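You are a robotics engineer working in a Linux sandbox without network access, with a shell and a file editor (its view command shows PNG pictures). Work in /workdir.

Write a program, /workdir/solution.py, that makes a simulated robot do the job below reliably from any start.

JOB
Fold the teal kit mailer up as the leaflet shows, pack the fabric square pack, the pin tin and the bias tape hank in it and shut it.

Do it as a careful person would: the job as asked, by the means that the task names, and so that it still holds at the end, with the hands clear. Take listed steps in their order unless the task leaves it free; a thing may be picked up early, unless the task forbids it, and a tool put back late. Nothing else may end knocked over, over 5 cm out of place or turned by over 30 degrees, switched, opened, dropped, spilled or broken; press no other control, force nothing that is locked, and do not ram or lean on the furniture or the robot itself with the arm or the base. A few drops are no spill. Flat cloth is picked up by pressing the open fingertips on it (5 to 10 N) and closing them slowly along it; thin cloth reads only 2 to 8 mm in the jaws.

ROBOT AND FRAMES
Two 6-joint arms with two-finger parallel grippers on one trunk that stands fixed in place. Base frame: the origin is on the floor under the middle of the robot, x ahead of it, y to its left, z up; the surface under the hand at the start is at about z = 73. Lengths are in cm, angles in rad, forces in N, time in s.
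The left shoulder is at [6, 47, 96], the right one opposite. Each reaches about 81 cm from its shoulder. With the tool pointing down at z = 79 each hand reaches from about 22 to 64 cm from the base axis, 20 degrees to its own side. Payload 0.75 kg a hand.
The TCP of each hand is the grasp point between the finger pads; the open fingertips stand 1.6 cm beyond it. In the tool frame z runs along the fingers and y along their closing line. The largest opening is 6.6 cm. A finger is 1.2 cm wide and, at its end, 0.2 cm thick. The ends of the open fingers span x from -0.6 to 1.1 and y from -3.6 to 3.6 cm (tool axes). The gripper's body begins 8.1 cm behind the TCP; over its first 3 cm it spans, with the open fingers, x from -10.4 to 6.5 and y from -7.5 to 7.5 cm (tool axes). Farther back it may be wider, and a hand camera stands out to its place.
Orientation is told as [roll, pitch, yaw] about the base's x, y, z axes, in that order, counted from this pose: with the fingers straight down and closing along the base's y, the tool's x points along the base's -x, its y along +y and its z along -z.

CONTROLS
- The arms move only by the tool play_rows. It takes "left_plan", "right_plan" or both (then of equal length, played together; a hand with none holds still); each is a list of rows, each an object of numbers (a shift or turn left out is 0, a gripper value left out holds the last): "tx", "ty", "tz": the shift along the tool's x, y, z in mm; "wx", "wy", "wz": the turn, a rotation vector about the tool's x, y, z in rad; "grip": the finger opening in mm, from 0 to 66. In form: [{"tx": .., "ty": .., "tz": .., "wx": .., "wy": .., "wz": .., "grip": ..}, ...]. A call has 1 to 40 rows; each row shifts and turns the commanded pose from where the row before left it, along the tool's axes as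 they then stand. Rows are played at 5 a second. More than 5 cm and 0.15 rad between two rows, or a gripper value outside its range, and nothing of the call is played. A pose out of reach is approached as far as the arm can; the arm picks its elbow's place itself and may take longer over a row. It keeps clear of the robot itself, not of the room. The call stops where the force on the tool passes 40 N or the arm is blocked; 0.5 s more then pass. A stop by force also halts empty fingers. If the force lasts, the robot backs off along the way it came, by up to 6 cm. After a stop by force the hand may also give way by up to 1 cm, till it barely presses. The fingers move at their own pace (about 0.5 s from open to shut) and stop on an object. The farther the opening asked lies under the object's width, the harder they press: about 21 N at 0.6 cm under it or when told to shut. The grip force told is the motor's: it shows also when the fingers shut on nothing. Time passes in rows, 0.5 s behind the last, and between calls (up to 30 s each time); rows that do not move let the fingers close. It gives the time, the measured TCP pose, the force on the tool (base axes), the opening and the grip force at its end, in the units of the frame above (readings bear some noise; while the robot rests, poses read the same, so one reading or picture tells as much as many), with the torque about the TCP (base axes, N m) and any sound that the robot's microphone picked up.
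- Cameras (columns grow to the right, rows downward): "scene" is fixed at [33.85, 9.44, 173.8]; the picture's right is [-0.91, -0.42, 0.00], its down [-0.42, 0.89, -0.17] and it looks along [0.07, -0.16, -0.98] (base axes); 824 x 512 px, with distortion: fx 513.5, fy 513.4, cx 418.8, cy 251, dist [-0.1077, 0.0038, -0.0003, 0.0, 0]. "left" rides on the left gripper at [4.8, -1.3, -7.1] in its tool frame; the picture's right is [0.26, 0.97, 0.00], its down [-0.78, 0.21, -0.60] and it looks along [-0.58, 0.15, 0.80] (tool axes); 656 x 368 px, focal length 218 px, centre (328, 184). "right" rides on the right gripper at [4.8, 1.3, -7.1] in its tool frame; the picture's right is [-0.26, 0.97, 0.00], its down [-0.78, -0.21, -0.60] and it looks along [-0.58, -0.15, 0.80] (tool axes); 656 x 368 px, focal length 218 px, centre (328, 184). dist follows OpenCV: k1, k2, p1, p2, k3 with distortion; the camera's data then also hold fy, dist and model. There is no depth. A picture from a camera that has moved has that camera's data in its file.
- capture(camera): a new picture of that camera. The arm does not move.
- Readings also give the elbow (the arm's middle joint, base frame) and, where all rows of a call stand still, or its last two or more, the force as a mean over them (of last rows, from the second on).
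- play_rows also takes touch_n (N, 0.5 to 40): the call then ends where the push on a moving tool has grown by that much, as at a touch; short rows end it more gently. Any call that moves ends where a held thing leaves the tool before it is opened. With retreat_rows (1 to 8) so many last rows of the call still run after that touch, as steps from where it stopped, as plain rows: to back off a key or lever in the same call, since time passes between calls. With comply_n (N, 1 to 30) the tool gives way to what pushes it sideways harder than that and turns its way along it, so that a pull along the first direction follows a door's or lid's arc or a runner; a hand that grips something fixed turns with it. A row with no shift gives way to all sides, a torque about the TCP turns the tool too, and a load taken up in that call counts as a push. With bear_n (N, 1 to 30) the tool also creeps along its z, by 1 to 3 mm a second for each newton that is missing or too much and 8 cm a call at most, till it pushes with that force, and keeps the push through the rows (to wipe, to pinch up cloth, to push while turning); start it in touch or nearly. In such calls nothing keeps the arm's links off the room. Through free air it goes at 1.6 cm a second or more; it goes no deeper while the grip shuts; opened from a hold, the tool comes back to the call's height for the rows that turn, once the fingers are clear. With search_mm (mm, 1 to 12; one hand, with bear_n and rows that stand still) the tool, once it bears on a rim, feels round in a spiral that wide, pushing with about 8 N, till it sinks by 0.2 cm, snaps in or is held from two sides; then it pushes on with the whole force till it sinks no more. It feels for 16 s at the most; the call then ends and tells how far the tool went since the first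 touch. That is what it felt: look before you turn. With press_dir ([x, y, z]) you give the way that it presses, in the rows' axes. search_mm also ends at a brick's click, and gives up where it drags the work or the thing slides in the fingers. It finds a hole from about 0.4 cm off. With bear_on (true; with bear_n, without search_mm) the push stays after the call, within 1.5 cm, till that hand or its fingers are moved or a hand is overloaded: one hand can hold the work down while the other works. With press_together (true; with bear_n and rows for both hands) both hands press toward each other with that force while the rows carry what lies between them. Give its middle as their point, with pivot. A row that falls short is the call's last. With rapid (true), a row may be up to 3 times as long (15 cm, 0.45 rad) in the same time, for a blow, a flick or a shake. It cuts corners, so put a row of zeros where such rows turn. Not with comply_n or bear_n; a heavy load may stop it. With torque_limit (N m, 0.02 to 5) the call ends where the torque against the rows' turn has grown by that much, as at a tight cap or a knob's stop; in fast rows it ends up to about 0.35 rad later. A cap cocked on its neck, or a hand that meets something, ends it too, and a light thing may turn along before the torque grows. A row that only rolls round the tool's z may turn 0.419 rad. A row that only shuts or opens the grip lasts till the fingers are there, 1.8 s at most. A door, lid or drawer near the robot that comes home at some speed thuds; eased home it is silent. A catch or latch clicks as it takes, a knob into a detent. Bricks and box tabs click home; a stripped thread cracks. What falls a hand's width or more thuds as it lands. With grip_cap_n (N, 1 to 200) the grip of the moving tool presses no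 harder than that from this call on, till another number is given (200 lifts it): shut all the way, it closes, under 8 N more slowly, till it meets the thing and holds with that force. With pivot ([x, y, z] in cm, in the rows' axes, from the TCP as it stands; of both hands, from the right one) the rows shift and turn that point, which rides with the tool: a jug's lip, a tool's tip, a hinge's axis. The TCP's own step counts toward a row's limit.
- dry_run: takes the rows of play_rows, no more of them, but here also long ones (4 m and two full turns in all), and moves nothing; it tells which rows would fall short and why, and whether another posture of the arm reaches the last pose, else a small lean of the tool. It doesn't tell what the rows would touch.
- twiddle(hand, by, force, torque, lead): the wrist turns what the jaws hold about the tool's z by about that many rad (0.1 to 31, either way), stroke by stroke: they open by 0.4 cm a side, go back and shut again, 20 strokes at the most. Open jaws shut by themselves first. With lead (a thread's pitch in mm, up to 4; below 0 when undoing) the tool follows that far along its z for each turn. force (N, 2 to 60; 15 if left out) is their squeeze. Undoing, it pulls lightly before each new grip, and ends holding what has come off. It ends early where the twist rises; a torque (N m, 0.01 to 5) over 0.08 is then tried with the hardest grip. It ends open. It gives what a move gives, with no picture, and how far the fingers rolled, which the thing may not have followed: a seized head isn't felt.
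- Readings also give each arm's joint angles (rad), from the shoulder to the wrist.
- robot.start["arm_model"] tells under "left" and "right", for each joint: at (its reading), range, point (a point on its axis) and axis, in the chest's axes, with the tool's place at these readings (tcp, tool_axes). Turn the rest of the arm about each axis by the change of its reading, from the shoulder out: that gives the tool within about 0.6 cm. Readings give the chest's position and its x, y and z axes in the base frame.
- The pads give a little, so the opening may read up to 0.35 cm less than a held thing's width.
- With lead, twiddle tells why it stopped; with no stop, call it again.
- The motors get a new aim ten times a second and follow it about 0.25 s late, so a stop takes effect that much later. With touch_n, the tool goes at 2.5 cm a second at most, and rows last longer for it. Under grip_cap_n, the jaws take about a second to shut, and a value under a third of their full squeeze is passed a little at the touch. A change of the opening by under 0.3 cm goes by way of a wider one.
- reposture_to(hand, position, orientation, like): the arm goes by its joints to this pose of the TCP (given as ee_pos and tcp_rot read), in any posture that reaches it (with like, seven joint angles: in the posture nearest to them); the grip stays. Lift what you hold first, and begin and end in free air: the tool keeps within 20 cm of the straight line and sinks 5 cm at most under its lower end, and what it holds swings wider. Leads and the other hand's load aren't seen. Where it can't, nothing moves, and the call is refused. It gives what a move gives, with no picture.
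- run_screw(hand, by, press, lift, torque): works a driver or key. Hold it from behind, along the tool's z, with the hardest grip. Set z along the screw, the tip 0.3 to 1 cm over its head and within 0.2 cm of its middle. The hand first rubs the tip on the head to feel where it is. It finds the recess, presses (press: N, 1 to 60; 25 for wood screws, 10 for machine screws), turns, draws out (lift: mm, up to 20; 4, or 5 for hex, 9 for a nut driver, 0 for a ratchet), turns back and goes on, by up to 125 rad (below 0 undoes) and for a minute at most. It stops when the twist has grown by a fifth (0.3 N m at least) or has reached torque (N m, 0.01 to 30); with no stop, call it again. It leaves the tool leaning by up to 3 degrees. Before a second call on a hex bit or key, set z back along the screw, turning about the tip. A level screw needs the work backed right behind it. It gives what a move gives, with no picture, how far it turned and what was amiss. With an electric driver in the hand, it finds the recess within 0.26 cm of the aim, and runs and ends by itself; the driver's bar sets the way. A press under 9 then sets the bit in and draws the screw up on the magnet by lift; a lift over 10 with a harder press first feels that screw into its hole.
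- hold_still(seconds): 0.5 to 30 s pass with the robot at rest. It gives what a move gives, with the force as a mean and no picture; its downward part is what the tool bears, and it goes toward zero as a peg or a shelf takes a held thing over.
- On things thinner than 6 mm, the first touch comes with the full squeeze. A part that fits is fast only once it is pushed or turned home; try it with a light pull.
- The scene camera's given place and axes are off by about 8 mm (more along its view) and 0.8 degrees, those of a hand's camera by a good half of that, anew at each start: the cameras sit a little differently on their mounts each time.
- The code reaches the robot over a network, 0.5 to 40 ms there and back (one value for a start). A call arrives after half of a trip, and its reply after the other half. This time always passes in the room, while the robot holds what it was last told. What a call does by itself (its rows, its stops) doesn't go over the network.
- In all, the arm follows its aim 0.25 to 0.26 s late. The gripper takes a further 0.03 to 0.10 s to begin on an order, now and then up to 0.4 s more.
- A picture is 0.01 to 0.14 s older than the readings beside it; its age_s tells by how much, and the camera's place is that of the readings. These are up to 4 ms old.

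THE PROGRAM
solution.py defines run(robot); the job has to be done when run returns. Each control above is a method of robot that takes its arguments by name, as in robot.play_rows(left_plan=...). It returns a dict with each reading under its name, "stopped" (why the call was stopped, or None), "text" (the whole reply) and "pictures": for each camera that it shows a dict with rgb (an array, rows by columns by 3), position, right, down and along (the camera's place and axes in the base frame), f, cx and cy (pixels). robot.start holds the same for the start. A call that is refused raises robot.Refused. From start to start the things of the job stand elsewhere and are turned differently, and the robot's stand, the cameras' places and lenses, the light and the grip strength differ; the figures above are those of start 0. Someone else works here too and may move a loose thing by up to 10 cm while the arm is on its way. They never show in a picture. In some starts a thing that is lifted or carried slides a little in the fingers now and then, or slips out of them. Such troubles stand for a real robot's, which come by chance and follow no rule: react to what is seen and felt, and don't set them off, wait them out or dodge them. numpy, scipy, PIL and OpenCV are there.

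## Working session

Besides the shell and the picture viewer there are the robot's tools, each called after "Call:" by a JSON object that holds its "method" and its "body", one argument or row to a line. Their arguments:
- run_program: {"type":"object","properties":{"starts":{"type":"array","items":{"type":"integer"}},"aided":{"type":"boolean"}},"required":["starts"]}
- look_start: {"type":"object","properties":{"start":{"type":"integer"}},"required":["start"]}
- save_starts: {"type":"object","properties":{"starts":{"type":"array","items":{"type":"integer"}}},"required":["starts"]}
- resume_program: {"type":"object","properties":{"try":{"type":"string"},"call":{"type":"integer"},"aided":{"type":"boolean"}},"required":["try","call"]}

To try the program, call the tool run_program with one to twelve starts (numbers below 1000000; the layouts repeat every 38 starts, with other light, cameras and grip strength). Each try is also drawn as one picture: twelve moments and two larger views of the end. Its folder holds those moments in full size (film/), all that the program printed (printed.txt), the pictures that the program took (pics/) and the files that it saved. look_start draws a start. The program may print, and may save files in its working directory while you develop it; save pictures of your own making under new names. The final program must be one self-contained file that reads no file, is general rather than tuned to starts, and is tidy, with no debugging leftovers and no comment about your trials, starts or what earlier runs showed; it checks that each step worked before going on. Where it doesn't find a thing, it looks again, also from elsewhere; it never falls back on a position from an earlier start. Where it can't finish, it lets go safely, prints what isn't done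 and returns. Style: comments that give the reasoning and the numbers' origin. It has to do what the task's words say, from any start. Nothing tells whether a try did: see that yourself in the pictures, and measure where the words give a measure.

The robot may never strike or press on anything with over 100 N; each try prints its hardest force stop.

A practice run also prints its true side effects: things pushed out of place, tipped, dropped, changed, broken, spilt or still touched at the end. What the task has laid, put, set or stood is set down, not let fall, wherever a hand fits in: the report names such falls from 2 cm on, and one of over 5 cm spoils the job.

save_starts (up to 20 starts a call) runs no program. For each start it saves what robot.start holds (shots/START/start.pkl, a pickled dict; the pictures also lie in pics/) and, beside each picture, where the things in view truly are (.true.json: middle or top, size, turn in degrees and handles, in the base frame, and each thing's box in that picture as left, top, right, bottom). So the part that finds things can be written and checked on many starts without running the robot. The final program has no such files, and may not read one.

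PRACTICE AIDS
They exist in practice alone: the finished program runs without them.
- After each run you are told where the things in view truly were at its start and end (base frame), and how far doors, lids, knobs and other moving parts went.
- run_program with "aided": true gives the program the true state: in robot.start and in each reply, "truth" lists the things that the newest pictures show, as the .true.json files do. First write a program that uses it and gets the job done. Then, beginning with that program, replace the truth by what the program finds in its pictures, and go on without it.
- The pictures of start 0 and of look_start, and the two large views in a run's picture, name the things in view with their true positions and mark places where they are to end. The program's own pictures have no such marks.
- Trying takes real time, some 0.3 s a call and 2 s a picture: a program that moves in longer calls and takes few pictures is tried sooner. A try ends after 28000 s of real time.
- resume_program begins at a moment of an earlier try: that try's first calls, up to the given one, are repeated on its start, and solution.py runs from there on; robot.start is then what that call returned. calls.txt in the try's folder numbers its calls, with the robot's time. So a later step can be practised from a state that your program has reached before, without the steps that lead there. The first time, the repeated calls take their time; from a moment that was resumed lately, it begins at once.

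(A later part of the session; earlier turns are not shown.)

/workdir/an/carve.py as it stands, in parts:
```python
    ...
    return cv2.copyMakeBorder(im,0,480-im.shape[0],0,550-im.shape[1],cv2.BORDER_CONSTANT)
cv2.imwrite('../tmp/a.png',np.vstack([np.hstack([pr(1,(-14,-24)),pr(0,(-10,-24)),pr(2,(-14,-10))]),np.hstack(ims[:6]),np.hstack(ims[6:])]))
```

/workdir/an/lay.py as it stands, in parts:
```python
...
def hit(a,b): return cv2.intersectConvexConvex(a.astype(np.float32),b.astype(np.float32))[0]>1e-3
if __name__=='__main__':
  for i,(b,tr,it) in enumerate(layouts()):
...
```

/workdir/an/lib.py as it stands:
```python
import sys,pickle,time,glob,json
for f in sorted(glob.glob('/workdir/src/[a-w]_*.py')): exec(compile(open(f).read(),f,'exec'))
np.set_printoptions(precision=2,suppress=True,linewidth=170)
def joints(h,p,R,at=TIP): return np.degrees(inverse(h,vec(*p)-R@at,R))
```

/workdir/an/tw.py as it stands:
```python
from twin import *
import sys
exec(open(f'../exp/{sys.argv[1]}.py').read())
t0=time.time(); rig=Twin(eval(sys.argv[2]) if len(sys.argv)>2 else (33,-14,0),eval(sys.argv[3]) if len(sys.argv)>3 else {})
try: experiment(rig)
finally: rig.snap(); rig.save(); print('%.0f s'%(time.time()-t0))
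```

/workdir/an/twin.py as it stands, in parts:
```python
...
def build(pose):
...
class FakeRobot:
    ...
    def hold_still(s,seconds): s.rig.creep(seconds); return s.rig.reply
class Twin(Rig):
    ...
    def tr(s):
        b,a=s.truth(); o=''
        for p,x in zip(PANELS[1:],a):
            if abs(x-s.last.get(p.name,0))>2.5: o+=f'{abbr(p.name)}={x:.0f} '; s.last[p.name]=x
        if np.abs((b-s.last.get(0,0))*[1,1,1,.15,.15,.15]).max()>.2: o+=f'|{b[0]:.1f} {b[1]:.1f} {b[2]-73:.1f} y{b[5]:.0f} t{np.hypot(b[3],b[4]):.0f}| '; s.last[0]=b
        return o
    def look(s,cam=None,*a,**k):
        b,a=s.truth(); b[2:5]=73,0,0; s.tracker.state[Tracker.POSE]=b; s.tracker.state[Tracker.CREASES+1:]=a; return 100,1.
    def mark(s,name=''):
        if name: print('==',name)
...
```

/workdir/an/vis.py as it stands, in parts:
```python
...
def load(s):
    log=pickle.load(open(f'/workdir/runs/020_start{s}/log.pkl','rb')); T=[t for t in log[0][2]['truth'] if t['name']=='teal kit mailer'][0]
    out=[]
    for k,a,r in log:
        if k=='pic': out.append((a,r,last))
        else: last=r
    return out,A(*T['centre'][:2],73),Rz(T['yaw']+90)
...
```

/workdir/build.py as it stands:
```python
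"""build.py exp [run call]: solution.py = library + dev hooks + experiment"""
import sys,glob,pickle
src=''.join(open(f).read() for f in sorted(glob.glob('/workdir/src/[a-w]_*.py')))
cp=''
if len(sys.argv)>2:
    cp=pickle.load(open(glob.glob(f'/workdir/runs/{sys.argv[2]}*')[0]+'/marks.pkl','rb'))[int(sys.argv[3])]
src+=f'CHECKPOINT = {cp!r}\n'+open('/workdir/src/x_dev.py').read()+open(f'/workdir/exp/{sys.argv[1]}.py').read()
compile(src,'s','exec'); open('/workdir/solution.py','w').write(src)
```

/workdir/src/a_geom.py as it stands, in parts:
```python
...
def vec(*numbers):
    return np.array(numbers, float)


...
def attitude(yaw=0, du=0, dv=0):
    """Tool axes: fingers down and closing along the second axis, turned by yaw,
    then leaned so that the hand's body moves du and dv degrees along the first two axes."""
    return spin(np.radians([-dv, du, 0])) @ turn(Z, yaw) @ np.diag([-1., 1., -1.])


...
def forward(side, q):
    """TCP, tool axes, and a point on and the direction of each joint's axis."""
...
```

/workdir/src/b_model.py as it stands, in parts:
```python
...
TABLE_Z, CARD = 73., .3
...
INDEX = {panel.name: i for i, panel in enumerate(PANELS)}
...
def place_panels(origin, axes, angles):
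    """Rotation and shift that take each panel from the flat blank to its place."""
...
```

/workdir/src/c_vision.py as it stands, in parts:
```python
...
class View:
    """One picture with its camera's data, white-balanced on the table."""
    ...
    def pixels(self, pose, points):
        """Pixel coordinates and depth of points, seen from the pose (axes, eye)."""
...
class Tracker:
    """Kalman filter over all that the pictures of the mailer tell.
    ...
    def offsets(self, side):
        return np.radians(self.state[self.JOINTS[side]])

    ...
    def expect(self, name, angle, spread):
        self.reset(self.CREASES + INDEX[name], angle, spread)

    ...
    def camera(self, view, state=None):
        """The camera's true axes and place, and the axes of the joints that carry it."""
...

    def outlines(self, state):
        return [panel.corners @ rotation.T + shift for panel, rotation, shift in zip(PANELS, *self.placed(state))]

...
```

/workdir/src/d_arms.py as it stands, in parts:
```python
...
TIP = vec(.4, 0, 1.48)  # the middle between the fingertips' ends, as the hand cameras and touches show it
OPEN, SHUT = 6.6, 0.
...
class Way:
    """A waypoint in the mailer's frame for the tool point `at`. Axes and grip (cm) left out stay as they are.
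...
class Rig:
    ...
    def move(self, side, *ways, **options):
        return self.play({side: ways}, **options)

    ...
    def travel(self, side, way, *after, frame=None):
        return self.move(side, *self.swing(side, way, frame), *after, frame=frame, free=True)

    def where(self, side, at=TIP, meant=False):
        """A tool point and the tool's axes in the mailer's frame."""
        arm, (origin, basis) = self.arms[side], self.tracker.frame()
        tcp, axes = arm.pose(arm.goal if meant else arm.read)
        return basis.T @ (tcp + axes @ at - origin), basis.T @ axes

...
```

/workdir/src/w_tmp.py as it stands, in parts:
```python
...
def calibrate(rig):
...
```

Call:
{"method": "resume_program", "body": {
  "try": "022_start16",
  "call": 20,
  "aided": true
}}

```text
start 16: the program ran to its end; ended at 57 s after 13 calls; force stops 0; side effects: kit box is still touched; picture: runs/025_start16/film.png
truly, at the start (base frame, cm): teal kit mailer middle [33.5, -4.7, 73.1], turned -87.0 degrees; fabric square pack middle [61.9, 16.8, 74.2], turned 91.0 degrees; teal kit mailer inside top [33.9, -4.6, 73.3], turned -87.0 degrees; pin tin middle [54.1, 17.6, 74.2], turned 82.0 degrees; bias tape hank middle [46.6, 17.3, 74.2], turned 90.0 degrees; teal kit mailer right outer wall middle [34.2, -17.1, 73.1], turned to -0.0 degrees (shut 90.0, open 0.0); teal kit mailer right wall top middle [34.4, -20.6, 73.1], turned to 0.0 degrees (shut 90.0, open 0.0); teal kit mailer right front ear middle [25.5, -16.6, 73.1], turned to -0.0 degrees (shut 90.0, open 0.0); teal kit mailer right back ear middle [42.8, -15.7, 73.1], turned to 0.0 degrees (shut 90.0, open 0.0); teal kit mailer front wall middle [24.7, -5.1, 73.1], turned to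 0.0 degrees (shut 90.0, open 0.0); teal kit mailer back wall middle [42.3, -4.2, 73.1], turned to -0.0 degrees (shut 90.0, open 0.0); teal kit mailer left inner wall middle [32.4, 14.7, 73.1], turned to 0.0 degrees (shut 90.0, open 0.0); teal kit mailer left wall top middle [32.6, 11.3, 73.1], turned to 0.0 degrees (shut 90.0, open 0.0); teal kit mailer right inner wall middle [34.6, -24.1, 73.1], turned to 0.0 degrees (shut 90.0, open 0.0); teal kit mailer left outer wall middle [32.8, 7.8, 73.1], turned to -0.0 degrees (shut 90.0, open 0.0); teal kit mailer left front ear middle [24.2, 6.3, 73.1], turned to -0.0 degrees (shut 90.0, open 0.0)
truly, at the end (base frame, cm): teal kit mailer middle [33.5, -4.7, 73.1], turned -87.0 degrees; fabric square pack middle [61.9, 16.8, 74.2], turned 91.0 degrees; teal kit mailer inside top [33.9, -4.7, 73.3], turned -87.0 degrees; pin tin middle [54.1, 17.6, 74.2], turned 82.0 degrees; bias tape hank middle [46.6, 17.3, 74.2], turned 90.0 degrees; teal kit mailer left outer wall middle [32.8, 7.8, 73.1], turned to 0.0 degrees (shut 90.0, open 0.0); teal kit mailer right back ear middle [42.8, -15.7, 73.2], turned to 0.1 degrees (shut 90.0, open 0.0); teal kit mailer back wall middle [42.3, -4.2, 73.1], turned to 0.0 degrees (shut 90.0, open 0.0); teal kit mailer left back ear middle [41.5, 7.2, 73.1], turned to 0.0 degrees (shut 90.0, open 0.0); teal kit mailer left wall top middle [32.6, 11.3, 73.1], turned to -0.0 degrees (shut 90.0, open 0.0); teal kit mailer front wall middle [24.8, -5.2, 73.2], turned to 0.0 degrees (shut 90.0, open 0.0); teal kit mailer left front ear middle [24.2, 6.3, 73.2], turned to 0.0 degrees (shut 90.0, open 0.0); teal kit mailer right wall top middle [34.4, -20.7, 73.2], turned to -0.0 degrees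 (shut 90.0, open 0.0); teal kit mailer right inner wall middle [34.6, -24.1, 73.2], turned to -0.0 degrees (shut 90.0, open 0.0); teal kit mailer right lid wing middle [51.6, -14.3, 73.2], turned to -0.0 degrees (shut 90.0, open 0.0); teal kit mailer right outer wall middle [34.2, -17.2, 73.1], turned to 0.0 degrees (shut 90.0, open 0.0)
truly, parts that move: teal kit mailer right outer wall turns from 90 (shut) to 0 (open) degrees: -0 at the start, -0 to -0 on the way, 0 at the end; teal kit mailer right wall top turns from 90 (shut) to 0 (open) degrees: 0 at the start, 0 to 0 on the way, -0 at the end; teal kit mailer right front ear turns from 90 (shut) to 0 (open) degrees: -0 at the start, -0 to -0 on the way, -0 at the end; teal kit mailer right back ear turns from 90 (shut) to 0 (open) degrees: 0 at the start, 0 to 0.1 on the way, 0.1 at the end; teal kit mailer front wall turns from 90 (shut) to 0 (open) degrees: 0 at the start, 0 to 0 on the way, 0 at the end; teal kit mailer back wall turns from 90 (shut) to 0 (open) degrees: -0 at the start, -0 to -0 on the way, 0 at the end; teal kit mailer left inner wall turns from 90 (shut) to 0 (open) degrees: 0 at the start, 0 to 0 on the way, -0 at the end; teal kit mailer left wall top turns from 90 (shut) to 0 (open) degrees: 0 at the start, 0 to 0 on the way, -0 at the end
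21 l 0.1,4.0,1.4 e 0.1,0.0,0.2 F -4,6,6 g0.04 |33.5 -4.7 0.0 y3 t0| 
22 l 0.0,3.9,0.1 e 0.0,-0.1,-0.2 F -2,2,13 g0.04 
23 r 9.6,-14.8,1.4 e 0.4,0.1,0.4 F -7,-2,5 g0.00 
24 r 9.4,-14.7,0.1 e 0.2,0.1,-0.0 F -8,-4,9 g0.00 
25 r 9.5,-14.4,0.1 e 0.3,-0.1,-0.0 F -9,-8,10 g0.00 
26 r 8.7,-13.6,1.0 e -0.5,0.6,0.2 F 9,3,-7 g0.00 
27 r 8.6,-13.5,1.6 e -0.6,0.6,0.1 F 7,2,-7 g0.00 
28 r 8.4,-13.3,2.2 e -0.8,0.5,-0.2 F 4,1,-8 g0.00 
29 r 8.2,-12.9,2.7 e -1.0,0.4,-0.4 F -1,-1,-7 g0.00 
30 r 8.7,-12.5,3.5 e -0.5,0.3,-0.3 F -2,-1,-5 g0.00 
31 look r 89 0.94 [33.4 -4.3  3.3]  / |33.5 -4.7 0.0 y3 t0| 
32 r 9.3,-16.0,4.5 e 0.1,0.0,0.0 F 8,3,-7 g0.00 
33 look r 118 0.94 [33.4 -4.4  3.3]  / |33.5 -4.7 0.0 y3 t0|
```

```bash
cd /workdir; python tmp/mont.py - - 2 1; ls runs/025_start16/film; ls runs/017_start16 runs/017_start16/pics; cat runs/017_start16/printed.txt | cut -c1-220 | tail -30; tail -40 runs/017_start16/solution.py
```

```text
/workdir/runs/025_start16 2
00_37s.png
01_37s.png
02_44s.png
03_44s.png
04_44s.png
05_49s.png
06_49s.png
07_55s.png
08_55s.png
09_55s.png
10_57s.png
11_57s.png
runs/017_start16:
calls.txt
film
film.png
pics
printed.txt
solution.py

runs/017_start16/pics:
000_left.json
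000_left.png
000_right.json
000_right.png
000_scene.json
000_scene.png
005_right.json
005_right.png
009_right.json
009_right.png
012_right.json
012_right.png
019_right.json
019_right.png
021_right.json
021_right.png
024_right.json
024_right.png
028_right.json
028_right.png
031_right.json
031_right.png
038_right.json
038_right.png
040_right.json
040_right.png
043_right.json
043_right.png
8.0 r [  8.  -15.7   1.5] err [-0.12  0.24  0.22] rot [ 0.  0. -0.] F [-6.36 -2.87  4.6 ] g 6.62 |B [ 0.3 -0.5  0.2] 3 0| 
9.1 r [  8.  -15.7  -0.3] err [-0.16  0.23  0.58] rot [ 1.  0. -0.] F [-9.76 -4.7  11.6 ] g 6.57 |B [ 0.3 -0.5  0.2] 3 0| 
   TRUTH |B [ 0.3 -0.5  0.2] 3 0| 
11.3 r [  8.4 -13.2   0.5] err [ 0.52 -1.39 -0.15] rot [-0.  0. -2.] F [-9.61 -9.41  4.5 ] g 6.62 |B [ 0.5 -0.6  0.2] 4 0| 
   TRUTH |B [ 0.5 -0.6  0.2] 4 0| 
12.3 r [  8.5  -13.14   1.43] err [ 0.41 -1.45 -0.98] rot [-0.  1. -2.] F [-1.21 -5.84 -6.  ] g 6.62 |B [ 0.5 -0.6  0.2] 4 0| RBE=2 
13.2 r [  8.5  -12.96   2.14] err [ 0.45 -1.55 -1.03] rot [-1.  1. -2.] F [ 0.83 -7.05 -6.4 ] g 6.62 |B [ 0.5 -0.6  0.2] 4 0| RBE=9 
14.3 r [  8.5  -12.49   3.11] err [ 0.52 -1.82 -1.14] rot [-1.  1. -2.] F [-0.37 -8.89 -5.3 ] g 6.62 |B [ 0.6 -0.6  0.2] 4 0| RBE=18 
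15.5 r [  8.5  -11.81   3.92] err [ 0.71 -2.08 -1.01] rot [-1.  1. -2.] F [ -3.67 -12.73  -1.  ] g 6.62 |B [ 0.7 -0.7  0.2] 5 0| RBE=30 
16.6 r [  8.5  -10.95   4.51] err [ 0.89 -1.79 -0.22] rot [-0.  1. -2.] F [ -7.14 -12.04   5.4 ] g 6.62 |B [ 0.7 -0.7  0.2] 5 0| RBE=49 
   TRUTH |B [ 0.7 -0.7  0.2] 5 0| RBE=50 
18.4 r [  8. -16.   7.] err [ 0.02  0.52 -0.39] rot [ 0.  1. -0.] F [ 8.03  4.19 -5.3 ] g 6.62 |B [ 0.7 -0.7  0.2] 5 0| RBE=21 
   TRUTH |B [ 0.7 -0.7  0.2] 5 0| RBE=21 
   TRUTH |B [ 0.8 -0.7  0.2] 5 0| RBE=21 
----- 25
25.3 r [  8.  -15.7   4. ] err [-0.12  0.21  0.23] rot [ 1.  0. -0.] F [-8.31 -3.77  1.5 ] g 6.62 |B [ 0.8 -0.7  0.2] 5 0| RBE=21 
26.0 r [  8.  -15.7   1.5] err [0.08 0.21 0.23] rot [ 0.  1. -0.] F [-7.82 -4.    3.8 ] g 6.62 |B [ 0.8 -0.7  0.2] 5 0| RBE=21 
27.4 r [  8.  -15.7  -0.3] err [0.15 0.28 0.43] rot [ 1.  0. -0.] F [-4.4  -3.67  8.8 ] g 6.62 |B [ 0.8 -0.7  0.2] 5 0| RBE=21 
   TRUTH |B [ 0.8 -0.7  0.2] 5 0| RBE=21 
29.6 r [  8.4 -13.2   0.5] err [ 0.11 -0.21  0.2 ] rot [ 0.  0. -0.] F [-8.29 -7.18  2.7 ] g 6.62 |B [ 0.8 -0.7  0.2] 5 0| RBE=26 
   TRUTH |B [ 0.8 -0.7  0.2] 5 0| RBE=26 
30.5 r [  8.5  -13.14   1.43] err [-0.39 -0.33 -0.73] rot [-0.  1. -0.] F [-3.14 -2.54 -4.6 ] g 6.62 |B [ 0.8 -0.7  0.2] 5 0| RBE=26 
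31.5 r [  8.5  -12.96   2.14] err [-0.45 -0.38 -0.91] rot [-0.  1. -0.] F [-1.32 -2.33 -6.6 ] g 6.62 |B [ 0.8 -0.8  0.2] 5 0| RBE=31 
32.6 r [  8.5  -12.49   3.11] err [-0.42 -0.35 -0.98] rot [-0.  1. -0.] F [-0.11 -2.1  -6.7 ] g 6.62 |B [ 0.8 -0.8  0.2] 5 0| RBE=41 
33.7 r [  8.5  -11.81   3.92] err [-0.4  -0.57 -1.08] rot [-0.  1. -0.] F [-1.38 -1.43 -7.3 ] g 6.62 |B [ 0.8 -0.8  0.2] 5 0| RBE=50 
34.9 r [  8.5  -10.95   4.51] err [-0.38 -0.48 -1.02] rot [-0.  1. -0.] F [-0.9  -1.96 -6.9 ] g 6.62 |B [ 0.8 -0.8  0.2] 5 0| RBE=64 
   TRUTH |B [ 0.8 -0.8  0.2] 5 0| RBE=64 
36.6 r [  8. -16.   7.] err [-0.05  0.24 -0.37] rot [ 0.  1. -0.] F [10.03  5.98 -4.  ] g 6.62 |B [ 0.8 -0.8  0.2] 5 0| RBE=30 
   TRUTH |B [ 0.8 -0.8  0.2] 5 0| RBE=30 
   TRUTH |B [ 0.8 -0.8  0.2] 5 0| RBE=30 
    def tr(s, r):
        o = ''
        for t in r.get('truth') or []:
            n = t['name'].replace('teal kit mailer', '').strip()
            if 'now' in t:
                if abs(t['now']) > .5: o += ''.join(w[0] for w in n.split()).upper() + f"={t['now']:.0f} "
            elif n == '': o += f"|B {(s.B.T @ (A(t['centre']) - s.O)).round(1)} {t['yaw'] + 90:.0f} {t['tilt']}| "
        return o
L1, L2, L3 = 30.58, 30.0, 20.0
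def ik(h, p, R):
    """joint angles (yaw, shoulder, elbow, forearm roll, wrist pitch, tool roll) for a TCP pose, and reach margin"""
    S = A(6, 47 if h == 'left' else -47, 96); w = p - R[:, 2] * L3 - S
    r, z = np.hypot(w[0], w[1]), w[2]; az = np.arctan2(w[1], w[0]); d = np.hypot(r, z)
    rmax = 30.2 + np.sqrt(max(0, 30 ** 2 - (z - 4.6) ** 2)) if z < 9 else np.sqrt(max(0, 60.4 ** 2 - z * z))
    d = min(d, L1 + L2 - .01)
    up = np.arctan2(z, r) + np.arccos((L1 ** 2 + d * d - L2 ** 2) / (2 * L1 * d))
    fo = np.arctan2(z, r) - np.arccos((L2 ** 2 + d * d - L1 ** 2) / (2 * L2 * d))
    F = rotv([0, 0, az]) @ rotv([0, -fo, 0])
    t = F.T @ R[:, 2]
    pitch = np.arccos(np.clip(t[0], -1, 1)); roll = np.arctan2(t[1], -t[2])
    G = F @ rotv([roll, 0, 0]) @ rotv([0, pitch, 0])
    y = G.T @ R[:, 1]
    return np.degrees([az, np.pi / 2 - up, fo, roll, pitch, np.arctan2(y[2], y[1])]), rmax - r
def run(robot):
    b = Bot(robot); b.frame([33.5, -4.7, 73], 3)
    RL = ori(90, 0, 20); U = 8.0
    b.play({'left': [([8, 7.5, 12], RL, 0)], 'right': [([U, -15.3, 10], ori(0, 0, -45), 66)]})
    b.go('left', ([8, 7.5, 2],)); b.go('left', ([8, 7.5, -1.6],), step=.7); b.look('right')
    for lean in (48, 25):
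        print('-----', lean)
        RR = ori(0, 0, -lean); b.pt['right'] = A(0, -3.4, 1.6)
        b.go('right', ([U, -15.7, 4], RR, 66)); b.go('right', ([U, -15.7, 1.5],))
        b.go('right', ([U, -15.7, -.3],), step=.7); b.look('right')
        b.go('right', ([U + .2, -14.3, 0],), ([U + .4, -13.2, .5],), step=.4); b.look('right')
        for a in (10, 20, 35, 50, 65):
            c, s = np.cos(np.radians(a)), np.sin(np.radians(a))
            b.go('right', ([U + .5, -9.3 - 3.9 * c, .7 + 4.2 * s],), step=.5)
        b.look('right')
        b.go('right', ([U, -16, 7],), step=1); b.look('right')
        robot.hold_still(seconds=5); b.look('right')
```

View /workdir/runs/025_start16/film.png

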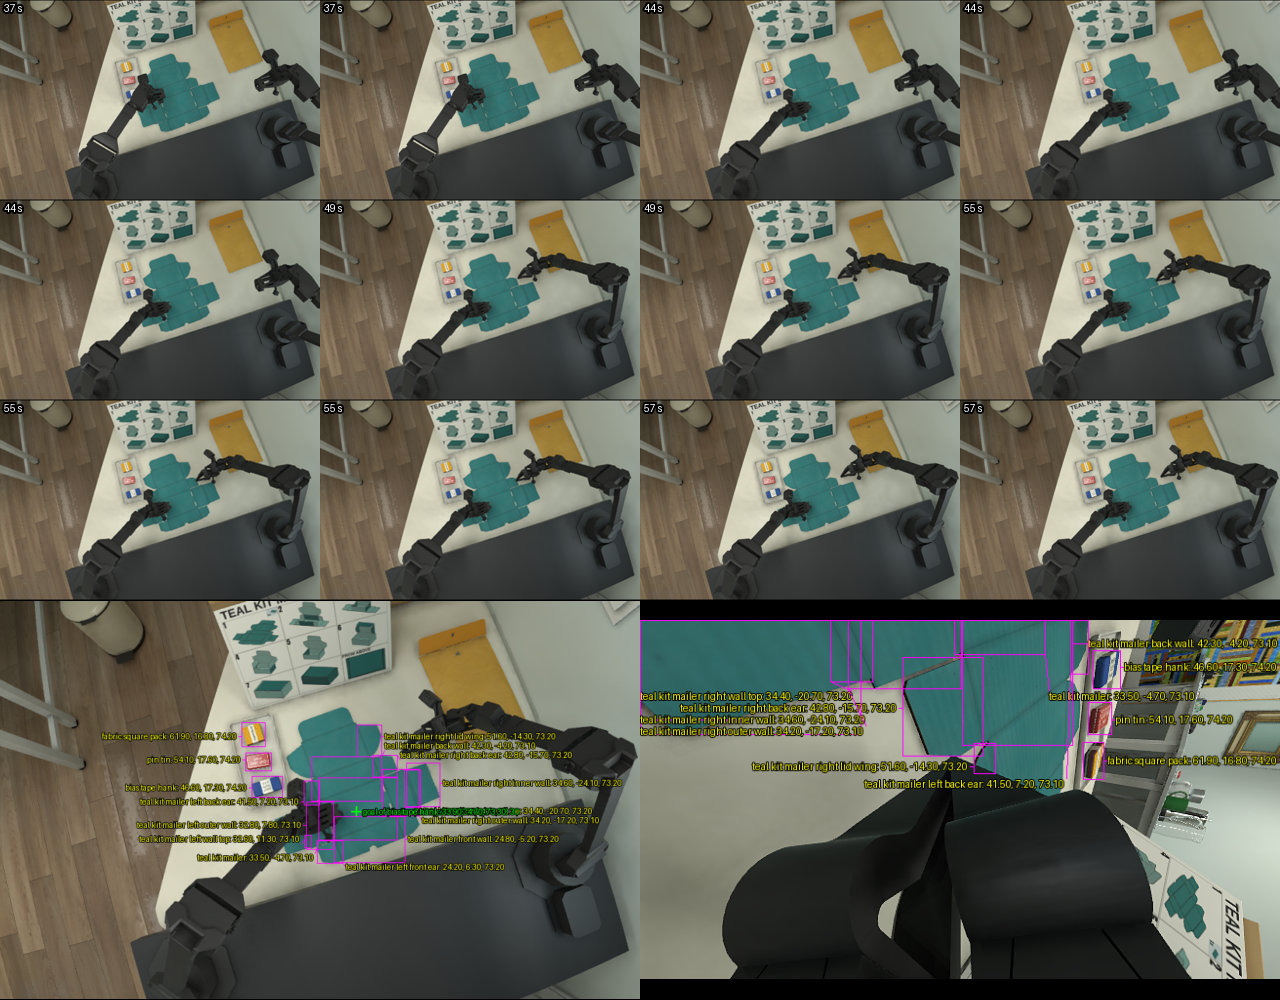

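```bash
cd /workdir; cat > exp/common.py <<'E'
def press(rig, h, p, axes, f=12):
    rig.travel(h, Way((*p, 9), axes, SHUT), Way((*p, 1.2)))
    rig.move(h, Way((*p, .3)), Way((*p, .3), push=(0, 0, -f)), step=.5)
def arc(rig, name, flat, angles, others={}):
    T = rig.tracker; out = []
    for a in angles:
        A = T.state[T.CREASES:].copy(); A[INDEX[name]] = a
        for n, x in others.items(): A[INDEX[n]] = x
        Rs, ts = place_panels(np.zeros(3), np.eye(3), A); out.append((Rs[INDEX[name]] @ vec(*flat) + ts[INDEX[name]], Rs[INDEX[name]]))
    return out
def finger(sign, grip): return TIP + Y * sign * grip / 2
E
python - <<'E'
import re
s=open('/workdir/build.py').read()
s=s.replace("+open(f'/workdir/exp/{sys.argv[1]}.py').read()","+open('/workdir/exp/common.py').read()+open(f'/workdir/exp/{sys.argv[1]}.py').read()")
open('/workdir/build.py','w').write(s)
s=open('/workdir/an/tw.py').read()
s=s.replace("exec(open(f'../exp/{sys.argv[1]}.py').read())","exec(open('../exp/common.py').read()); exec(open(f'../exp/{sys.argv[1]}.py').read())")
open('/workdir/an/tw.py','w').write(s)
E
cat > exp/e6.py <<'E'
def trial(rig, u, edge, lean, f, g=6.):
    R = attitude(0, 0, -lean); at = finger(-1, g); h = 'right'; o = []
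    W = lambda p, **k: Way(p, at=at, **k)
    def st(): o.append(','.join(f'{k:.2f}' for k in rig.where(h, at)[0] - (u, edge, 0)))
    rig.travel(h, W((u, edge - .6, 2.5), axes=R, grip=g), W((u, edge - .6, .8)))
    rig.move(h, W((u, edge - .6, 0)), W((u, edge - .6, 0), push=(0, 0, -3)), step=.4); st()
    z = rig.where(h, at)[0][2]
    rig.move(h, W((u, edge, z), push=(0, f, -2)), step=.25); st()
    e = rig.where(h, at)[0][1]
    rig.move(h, W((u, e + .15, z + 1.3), push=(0, f, 0)), step=.2); st()
    rig.tr(rig.reply); print(u, lean, f, *o, {k: round(x) for k, x in rig.last_tr.items() if k != 'box' and x > 1}, rig.last_tr['box'][:2])
    rig.move(h, W((u, edge - 1, z + 1.5)), step=.5); rig.tr(rig.reply)
def experiment(rig):
    rig.verbose = False
    press(rig, 'left', (0, 4), attitude(0, 0, 45), 16)
    for lean, f in ((48, 9), (48, 5), (30, 9), (30, 5), (15, 9), (15, 5)): trial(rig, 8.2, -14.13, lean, f)
    for lean, f in ((48, 9), (30, 9), (30, 5), (15, 7)): trial(rig, 0, -22.37, lean, f)
E
python build.py e6 022_start16 20
```

```text
(no output)
```

Call:
{"method": "resume_program", "body": {
  "try": "022_start16",
  "call": 20,
  "aided": true
}}

```text
start 16: the program ran to its end; ended at 114 s after 52 calls; force stops 0; side effects: kit box is still touched; picture: runs/026_start16/film.png
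truly, at the start (base frame, cm): teal kit mailer middle [33.5, -4.7, 73.1], turned -87.0 degrees; fabric square pack middle [61.9, 16.8, 74.2], turned 91.0 degrees; teal kit mailer inside top [33.9, -4.6, 73.3], turned -87.0 degrees; pin tin middle [54.1, 17.6, 74.2], turned 82.0 degrees; bias tape hank middle [46.6, 17.3, 74.2], turned 90.0 degrees; teal kit mailer right outer wall middle [34.2, -17.1, 73.1], turned to -0.0 degrees (shut 90.0, open 0.0); teal kit mailer right wall top middle [34.4, -20.6, 73.1], turned to 0.0 degrees (shut 90.0, open 0.0); teal kit mailer right front ear middle [25.5, -16.6, 73.1], turned to -0.0 degrees (shut 90.0, open 0.0); teal kit mailer right back ear middle [42.8, -15.7, 73.1], turned to 0.0 degrees (shut 90.0, open 0.0); teal kit mailer front wall middle [24.7, -5.1, 73.1], turned to 0.0 degrees (shut 90.0, open 0.0); teal kit mailer back wall middle [42.3, -4.2, 73.1], turned to -0.0 degrees (shut 90.0, open 0.0); teal kit mailer left inner wall middle [32.4, 14.7, 73.1], turned to 0.0 degrees (shut 90.0, open 0.0); teal kit mailer left wall top middle [32.6, 11.3, 73.1], turned to 0.0 degrees (shut 90.0, open 0.0); teal kit mailer right inner wall middle [34.6, -24.1, 73.1], turned to 0.0 degrees (shut 90.0, open 0.0); teal kit mailer left outer wall middle [32.8, 7.8, 73.1], turned to -0.0 degrees (shut 90.0, open 0.0); teal kit mailer left front ear middle [24.2, 6.3, 73.1], turned to -0.0 degrees (shut 90.0, open 0.0)
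truly, at the end (base frame, cm): teal kit mailer middle [33.6, -4.7, 73.1], turned -86.0 degrees; fabric square pack middle [61.9, 16.8, 74.2], turned 91.0 degrees; teal kit mailer inside top [34.0, -4.6, 73.3], turned -86.0 degrees; pin tin middle [54.1, 17.6, 74.2], turned 82.0 degrees; bias tape hank middle [46.6, 17.3, 74.2], turned 90.0 degrees; teal kit mailer right inner wall middle [34.9, -24.0, 73.3], turned to 1.0 degrees (shut 90.0, open 0.0); teal kit mailer right wall top middle [34.7, -20.6, 73.2], turned to 0.9 degrees (shut 90.0, open 0.0); teal kit mailer left outer wall middle [32.8, 7.8, 73.1], turned to 0.0 degrees (shut 90.0, open 0.0); teal kit mailer right outer wall middle [34.5, -17.1, 73.1], turned to -0.0 degrees (shut 90.0, open 0.0); teal kit mailer back wall middle [42.4, -4.1, 73.1], turned to 0.0 degrees (shut 90.0, open 0.0); teal kit mailer left back ear middle [41.5, 7.4, 73.2], turned to 0.0 degrees (shut 90.0, open 0.0); teal kit mailer left wall top middle [32.5, 11.3, 73.2], turned to -0.0 degrees (shut 90.0, open 0.0); teal kit mailer front wall middle [24.9, -5.3, 73.2], turned to 0.0 degrees (shut 90.0, open 0.0); teal kit mailer left front ear middle [24.2, 6.2, 73.2], turned to 0.0 degrees (shut 90.0, open 0.0); teal kit mailer right front ear middle [25.8, -16.7, 73.2], turned to 0.0 degrees (shut 90.0, open 0.0); teal kit mailer right back ear middle [43.0, -15.5, 73.5], turned to 7.7 degrees (shut 90.0, open 0.0)
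truly, parts that move: teal kit mailer right outer wall turns from 90 (shut) to 0 (open) degrees: -0 at the start, -0 to 7.1 on the way, -0 at the end; teal kit mailer right wall top turns from 90 (shut) to 0 (open) degrees: 0 at the start, 0 to 4 on the way, 0.9 at the end; teal kit mailer right front ear turns from 90 (shut) to 0 (open) degrees: -0 at the start, -0 to -0 on the way, 0 at the end; teal kit mailer right back ear turns from 90 (shut) to 0 (open) degrees: 0 at the start, 0 to 23.7 on the way, 7.7 at the end; teal kit mailer front wall turns from 90 (shut) to 0 (open) degrees: 0 at the start, 0 to 0 on the way, 0 at the end; teal kit mailer back wall turns from 90 (shut) to 0 (open) degrees: -0 at the start, -0 to -0 on the way, 0 at the end; teal kit mailer left inner wall turns from 90 (shut) to 0 (open) degrees: 0 at the start, 0 to 0 on the way, -0 at the end; teal kit mailer left wall top turns from 90 (shut) to 0 (open) degrees: 0 at the start, 0 to 0 on the way, -0 at the end
8.2 48 9 0.39,-0.54,0.13 0.39,-0.11,0.19 0.23,0.13,1.80 {'RBE': 17} [33.5 -4.7]
8.2 48 5 0.14,-0.54,0.14 0.29,-0.17,0.22 -0.12,0.32,1.66 {'RBE': 1} [33.5 -4.7]
8.2 30 9 0.15,-0.58,0.15 0.11,-0.04,0.19 -0.01,0.50,1.50 {'RBE': 21} [33.5 -4.7]
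8.2 30 5 -0.01,-0.57,0.20 0.08,-0.29,0.14 -0.41,0.18,1.36 {'RBE': 16} [33.5 -4.7]
8.2 15 9 0.43,-0.39,0.16 -0.16,0.13,0.22 0.00,0.65,1.77 {'RBE': 23} [33.5 -4.7]
8.2 15 5 0.07,-0.53,0.18 -0.25,0.26,0.17 -0.13,0.67,1.58 {'RBE': 24} [33.5 -4.7]
0 48 9 -0.11,-0.63,0.07 0.06,-0.22,0.14 0.03,-0.10,1.67 {'RBE': 8, 'RI': 3, 'RT': 4, 'RO': 3} [33.5 -4.7]
0 30 9 -0.01,-0.51,0.10 0.05,-0.12,0.19 -0.23,0.54,1.64 {'RBE': 8, 'RI': 4, 'RT': 4, 'RO': 7} [33.5 -4.7]
0 30 5 -0.10,-0.55,0.10 -0.05,-0.52,0.12 -0.21,-0.02,1.44 {'RBE': 8, 'RO': 5} [33.5 -4.7]
0 15 7 -0.03,-0.54,0.10 0.05,0.04,0.10 0.08,0.13,1.34 {'RBE': 8, 'RI': 3, 'RT': 3, 'RO': 3} [33.5 -4.7]
```

```bash
cd /workdir/an; cat > top.py <<'E'
from lib import *
def rect(v,T,z=73.3,s=3.6):
    xs=np.arange(90,10,-1/s); ys=np.arange(42,-68,-1/s); G=np.dstack([*np.meshgrid(xs,ys,indexing='ij'),np.full((len(xs),len(ys)),z)])
    px=v.pixels(T.camera(v)[:2],G)[0].astype(np.float32); im=cv2.remap(v.data['rgb'],px[...,0],px[...,1],cv2.INTER_LINEAR)[...,::-1].copy()
    for x in range(20,90,10):
        for y in range(-60,41,10): cv2.circle(im,(int((42-y)*s),int((90-x)*s)),1,(0,0,255) if y else (255,0,0),-1)
    return im
if __name__=='__main__':
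    ims=[]
    for i in map(int,sys.argv[1:]):
        st=pickle.load(open(f'../shots/{i}/start.pkl','rb')); im=rect(View('scene',st),Tracker()); cv2.putText(im,str(i),(3,18),0,.6,(0,255,255),2); ims.append(im)
    cv2.imwrite('../tmp/a.png',np.vstack([np.hstack(ims[k:k+4]) for k in range(0,len(ims),4)]))
E
python top.py 1 30 37 2 31 26 0 13 33 16 3 4 5 6 7 8; python lay.py | cut -c1-90
```

```text
 0 (37.0, -14.0, -15.0) tray [ 49.  18. -89.] | flat -12 | flap -6 | up -6 
 1 (29.2, -19.2, -5.0) tray [42.  9.  1.] | flat None | flap -21 | up -21 
 2 (31.8, -23.8, -16.0) tray [41. 13. -4.] | flat -23 | flap -17 | up -17 
 3 (29.4, -20.9, 15.0) tray [ 39.  17. 103.] | flat -15 | flap -9 | up -9 
 4 (29.0, -16.6, -16.0) tray [47.  8. 58.] | flat -19 | flap -19 | up -12 
 5 (31.8, -16.3, -13.0) tray [  52.   11. -109.] | flat -14 | flap -11 | up -8 
 6 (26.8, -5.5, -4.0) tray [ 43.  24. 172.] | flat None | flap -6 | up -6 
 7 (38.2, -17.0, -15.0) tray [  54.   14. -164.] | flat -15 | flap -15 | up 0 
 8 (32.2, -17.1, 10.0) tray [ 50.  11. -96.] | flat -17 | flap -11 | up -11 
 9 (26.6, -24.0, 17.0) tray [  46.    7. -143.] | flat -22 | flap -22 | up -9 
10 (26.9, -12.0, -5.0) tray [ 36.  23. -31.] | flat -14 | flap -8 | up -8 
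11 (28.8, -15.6, 13.0) tray [ 48.  12. -86.] | flat -19 | flap -13 | up -13 
12 (38.2, -12.3, -12.0) tray [ 49.  23. 117.] | flat -7 | flap -4 | up -1 
13 (31.9, -18.2, -6.0) tray [  48.   15. -152.] | flat -14 | flap -14 | up 1 
14 (38.6, -18.4, 1.0) tray [ 57.  10. 106.] | flat -14 | flap -14 | up 1 
15 (39.4, -20.1, 5.0) tray [  54.   11. -169.] | flat -17 | flap -17 | up 1 
16 (33.5, -4.7, 3.0) tray [54. 17. 87.] | flat -4 | flap -4 | up 0 
17 (33.5, -10.6, -16.0) tray [52. 26. 38.] | flat -2 | flap -2 | up 0 
18 (32.2, -9.1, -2.0) tray [  52.   23. -103.] | flat -4 | flap 1 | up 1 
19 (28.0, -14.3, -6.0) tray [  48.   10. -116.] | flat -16 | flap -15 | up -10 
20 (27.7, -15.2, -10.0) tray [ 41.  20. -96.] | flat -9 | flap -3 | up -3 
21 (26.5, -5.3, 12.0) tray [47. 23. 43.] | flat -6 | flap -6 | up 1 
22 (31.7, -7.5, -20.0) tray [52. 20. 76.] | flat -2 | flap -2 | up 0 
23 (27.0, -15.4, 2.0) tray [49. 18. 43.] | flat -10 | flap -10 | up 1 
24 (31.9, -24.2, 18.0) tray [  39.   13. -133.] | flat -17 | flap -15 | up -11 
25 (32.8, -15.3, 13.0) tray [41. 15. 89.] | flat -14 | flap -8 | up -8 
26 (29.1, -23.5, -23.0) tray [ 39.  10. 101.] | flat -22 | flap -16 | up -16 
27 (29.3, -9.2, -2.0) tray [37. 23. 98.] | flat -8 | flap -2 | up -2 
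28 (29.2, -15.3, 28.0) tray [  47.   22. -130.] | flat -6 | flap -6 | up 1 
29 (33.6, -18.4, -5.0) tray [41. 18. 11.] | flat -19 | flap -13 | up -13 
30 (32.0, -27.4, -22.0) tray [ 45.   2. -95.] | flat -26 | flap -20 | up -20 
31 (38.9, -23.2, 1.0) tray [ 43.  10. 105.] | flat -23 | flap -17 | up -17 
32 (26.8, -14.7, 17.0) tray [ 37.  17. 177.] | flat None | flap -13 | up -13 
33 (32.3, -17.3, -1.0) tray [ 49.  11. -97.] | flat -17 | flap -11 | up -11 
34 (36.7, -13.9, -3.0) tray [39. 24. 21.] | flat -14 | flap -8 | up -8 
35 (33.0, -15.5, 30.0) tray [ 40.  18. -87.] | flat -12 | flap -6 | up -6 
36 (32.3, -18.3, 12.0) tray [50. 12. -9.] | flat -15 | flap -15 | up 1 
37 (27.7, -20.2, 13.0) tray [ 36.  14. -35.] | flat None | flap -18 | up -18 
```

View /workdir/tmp/a.png

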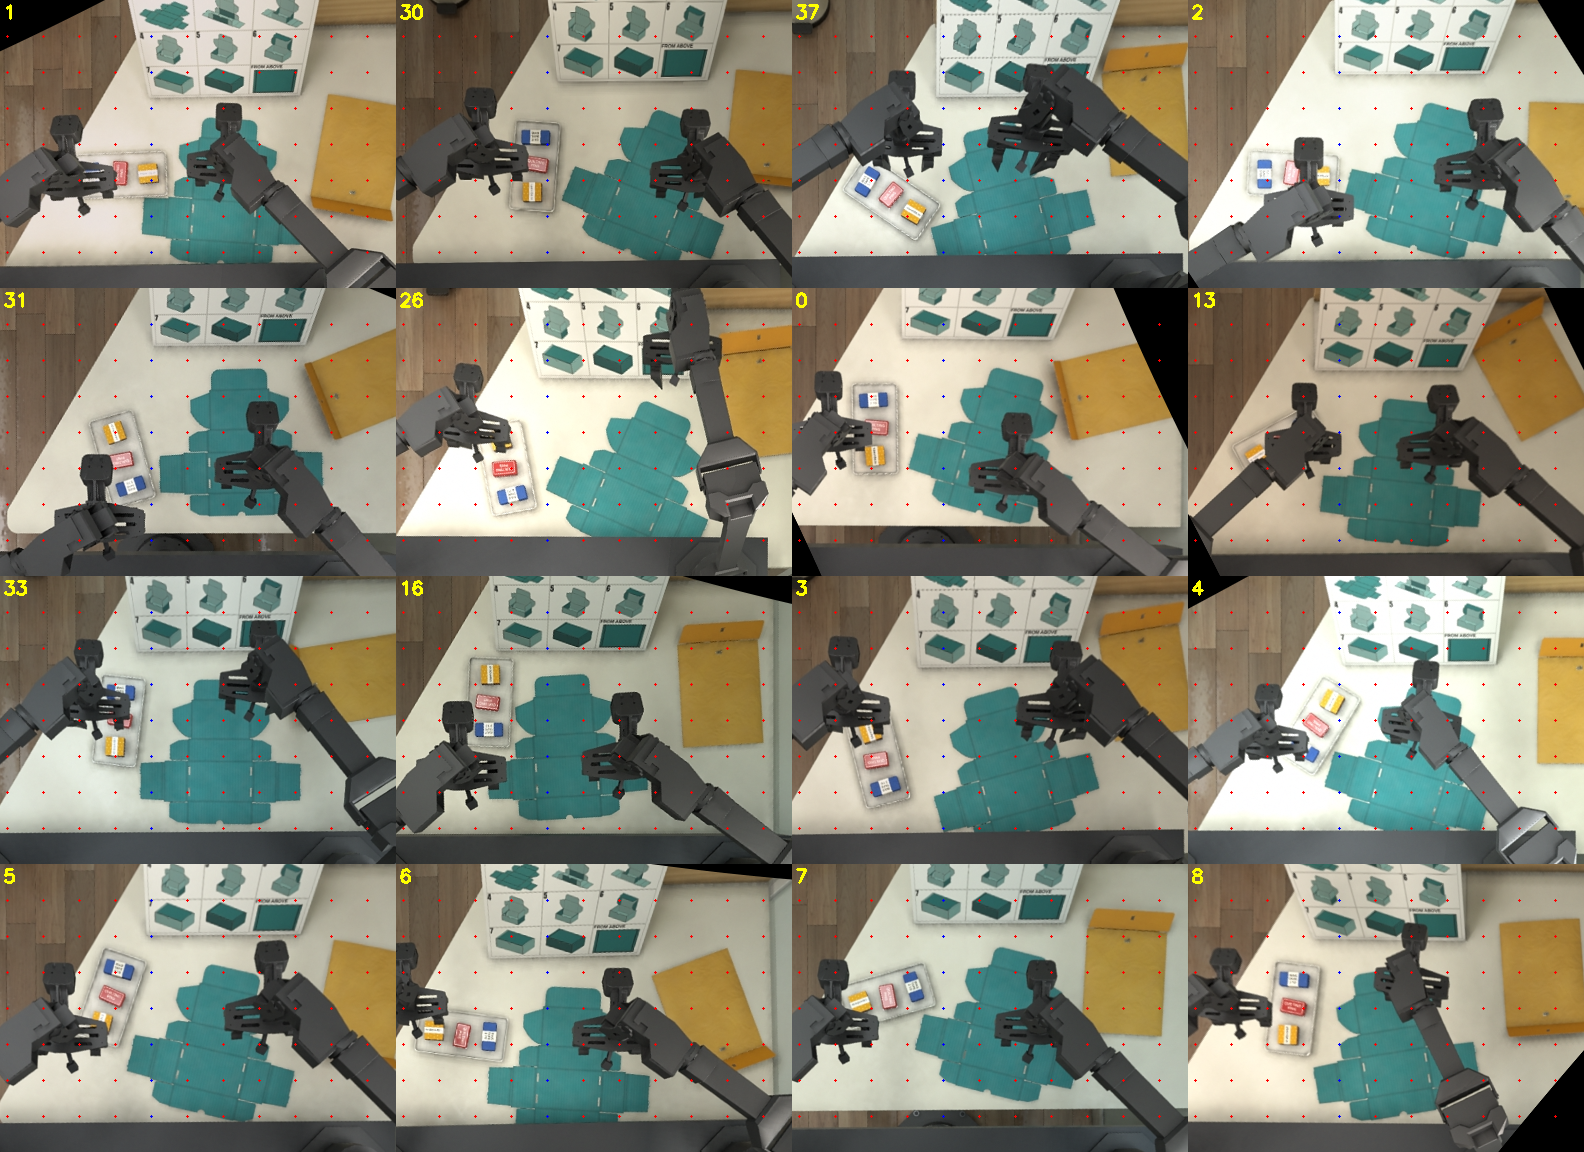

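```bash
cd /workdir; python - <<'E'
s=open('src/c_vision.py').read()
s=s.replace('''    def outlines(self, state):''','''    def touch(self, side, joints, at, height):
        """A tool point is known to rest at this height over the table."""
        tcp, tool, points, axes = forward(side, joints + self.offsets(side))
        point, jacobian = tcp + tool @ at, np.zeros(len(self.state))
        jacobian[self.JOINTS[side]] = np.radians(np.cross(axes, point - points)[:, 2])
        miss, variance = TABLE_Z + height - point[2], jacobian @ self.cov @ jacobian + .06 ** 2
        if abs(miss) < .5:  # farther off, it is not there that the finger has stopped
            gain = self.cov @ jacobian / variance
            self.state, self.cov = self.state + gain * miss, self.cov - np.outer(gain, gain) * variance

    def outlines(self, state):''')
open('src/c_vision.py','w').write(s)
E
cat > exp/common.py <<'E'
def press(rig, h, p, axes, f=14):
    rig.travel(h, Way((*p, 9), axes, SHUT), Way((*p, 1.2)))
    rig.move(h, Way((*p, .3)), Way((*p, .3), push=(0, 0, -f)), step=.5)
def spot(rig, name, flat, **angles):
    """place and axes of a point of a panel, with some creases changed"""
    T = rig.tracker; A = T.state[T.CREASES:].copy()
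    for n, x in angles.items(): A[INDEX[n.replace('_', ' ')]] = x
    Rs, ts = place_panels(np.zeros(3), np.eye(3), A); return Rs[INDEX[name]] @ vec(*flat) + ts[INDEX[name]], Rs[INDEX[name]]
def finger(sign, grip): return TIP + Y * sign * grip / 2
def catch_edge(rig, h, edge, inward, axes, at, grip, f=8, high=8):
    p = vec(*edge, 0); n = vec(*inward, 0); W = lambda q, **k: Way(q, at=at, **k)
    rig.travel(h, W(p - .6 * n + high * Z, axes=axes, grip=grip), W(p - .6 * n + .9 * Z))
    rig.move(h, W(p - .6 * n), W(p - .6 * n, push=-3 * Z), step=.4)
    z = rig.where(h, at)[0][2]
    rig.move(h, W(p + z * Z, push=f * n - 2 * Z), step=.25)
    return z
E
cat > exp/e7.py <<'E'
def wall_push(rig, angles, r=4.7, v=-7):
    ways = []
    for a in angles:
        g = np.interp(a, (90, 130), (6.4, 3)); p, Q = spot(rig, 'front', (-5.65 - r, v, 0), front=a)
        ways.append(Way(p, attitude(90, np.interp(a, (50, 110), (-10, -25)), -15), g, finger(1, g), Q @ vec(0, 0, 1.5)))
    return ways
def experiment(rig):
    h = 'right'; rig.verbose = False
    if not CHECKPOINT: calibrate(rig)
    rig.verbose = True; rig.mark('calibrated')
    press(rig, 'left', (2.5, 6), attitude(0, -10, 45), 16)
    R = attitude(90, -10, -15); at = finger(1, 6.4); v = -7
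    z = catch_edge(rig, h, (-11.85, v), (1, 0), R, at, 6.4)
    ways = []
    for a in range(4, 57, 4):
        p, Q = spot(rig, 'front', (-11.85, v, z), front=a); ways.append(Way(p, at=at, push=Q @ vec(7, 0, 1)))
    rig.move(h, *ways)
    rig.move(h, Way(p + (-1.5, 0, 1), at=at), Way((-12.8, v, 3.5), at=at), step=1); rig.tracker.expect('front', 22, 10); rig.look(h)
    rig.move(h, Way((-12.8, v, .8), at=at), Way((-11.7, v, .8), at=at), step=1)
    ways = []
    for a in range(25, 81, 8):
        p, Q = spot(rig, 'front', (-11.85, v, 0), front=a); ways.append(Way(p - 1.3 * (R @ -Z), at=at, push=Q @ vec(3, 0, 1)))
    rig.move(h, *ways)
    for peak, holds in ((90, 0), (90, 1), (90, 3), (120, 0), (150, 0), (150, 1)):
        rig.move(h, *wall_push(rig, np.linspace(82, peak, 8)))
        for k in range(holds): rig.robot.hold_still(seconds=30)
        rig.move(h, *wall_push(rig, np.linspace(peak, 35 if peak < 100 else 55, 10)))
        rig.tracker.expect('front', 60, 20); rig.look(h)
E
cat >> an/twin.py <<'E'
CHECKPOINT=True
E
cd an; python tw.py e7 "(39.4,-20.1,5)"
```

```text
== calibrated
1 l 2.5,6.0,1.3 F 0,-0,-0 |39.4 -20.1 -0.0 y5 t0|  
2 l 2.5,6.0,0.5 F 0,0,18  l.f>B 
3 r -12.4,-7.0,1.0 F -0,0,-0  l.f>B  r:PITCH 10
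4 r -12.5,-7.0,0.2 F 0,0,5  l.f>B r.f>table  r:PITCH 9
5 r -11.8,-7.0,0.2 F -7,-1,2  l.f>B r.f>F r.f>table  r:PITCH 10
6 r -9.1,-7.2,5.1 F -5,-2,4 F=52 |39.6 -20.1 -0.0 y6 t0|  l.f>B r.f>F  r:PITCH 10
7 r -12.8,-7.0,3.5 F -0,-0,-0 F=20  l.f>B 
8 r -11.7,-7.0,0.8 F 0,-0,-0  l.f>B  r:PITCH 10
9 r -7.5,-6.7,4.7 F -2,-0,1 F=72  l.f>B r.f>F 
10 r -5.9,-6.9,4.9 F -3,1,1 F=85  l.f>B r.f>F  r:PITCH 10
11 r -9.6,-7.0,2.9 F -1,-0,1 F=45  l.f>B r.f>F  r:PITCH 10
12 r -5.9,-7.0,4.8 F -3,0,-0 F=85 |39.9 -20.3 -0.0 y8 t0|  l.f>B r.f>F  r:PITCH 11
13 r -9.5,-7.0,2.9 F -0,0,-0 F=47  l.f>B r.f>F  r:PITCH 11
14 r -5.9,-7.0,4.8 F -2,0,0 F=87  l.f>B r.f>F  r:PITCH 12
15 r -9.5,-7.0,2.9 F -0,0,-0 F=63  l.f>B r.f>F  r:PITCH 12
16 r -3.5,-7.0,4.6 F -2,-0,4 F=117 |40.1 -20.3 -0.0 y10 t0|  l.f>B r.f>F  r:PITCH 6
17 r -8.3,-7.0,4.0 F -0,0,-0 F=63  l.f>B r.f>F  r:PITCH 6
18 r -2.0,-7.0,3.6 F -4,-0,11 F=138  l.f>B r.f>F  r:PITCH 7
19 r -8.3,-7.0,4.0 F -0,0,-0 F=73  l.f>B r.f>F  r:PITCH 7
20 r -2.0,-7.0,3.6 F -4,-0,11 F=138  l.f>B r.f>F  r:PITCH 8
21 r -8.3,-7.0,4.0 F -0,0,-0 F=83  l.f>B r.f>F  r:PITCH 8
43 s
```

```bash
cd /workdir; sed -i 's/(-10, -25)), -15)/(-10, -25)), 12)/; s/attitude(90, -10, -15)/attitude(90, -10, 12)/' exp/e7.py; python build.py e7
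```

```text
(no output)
```

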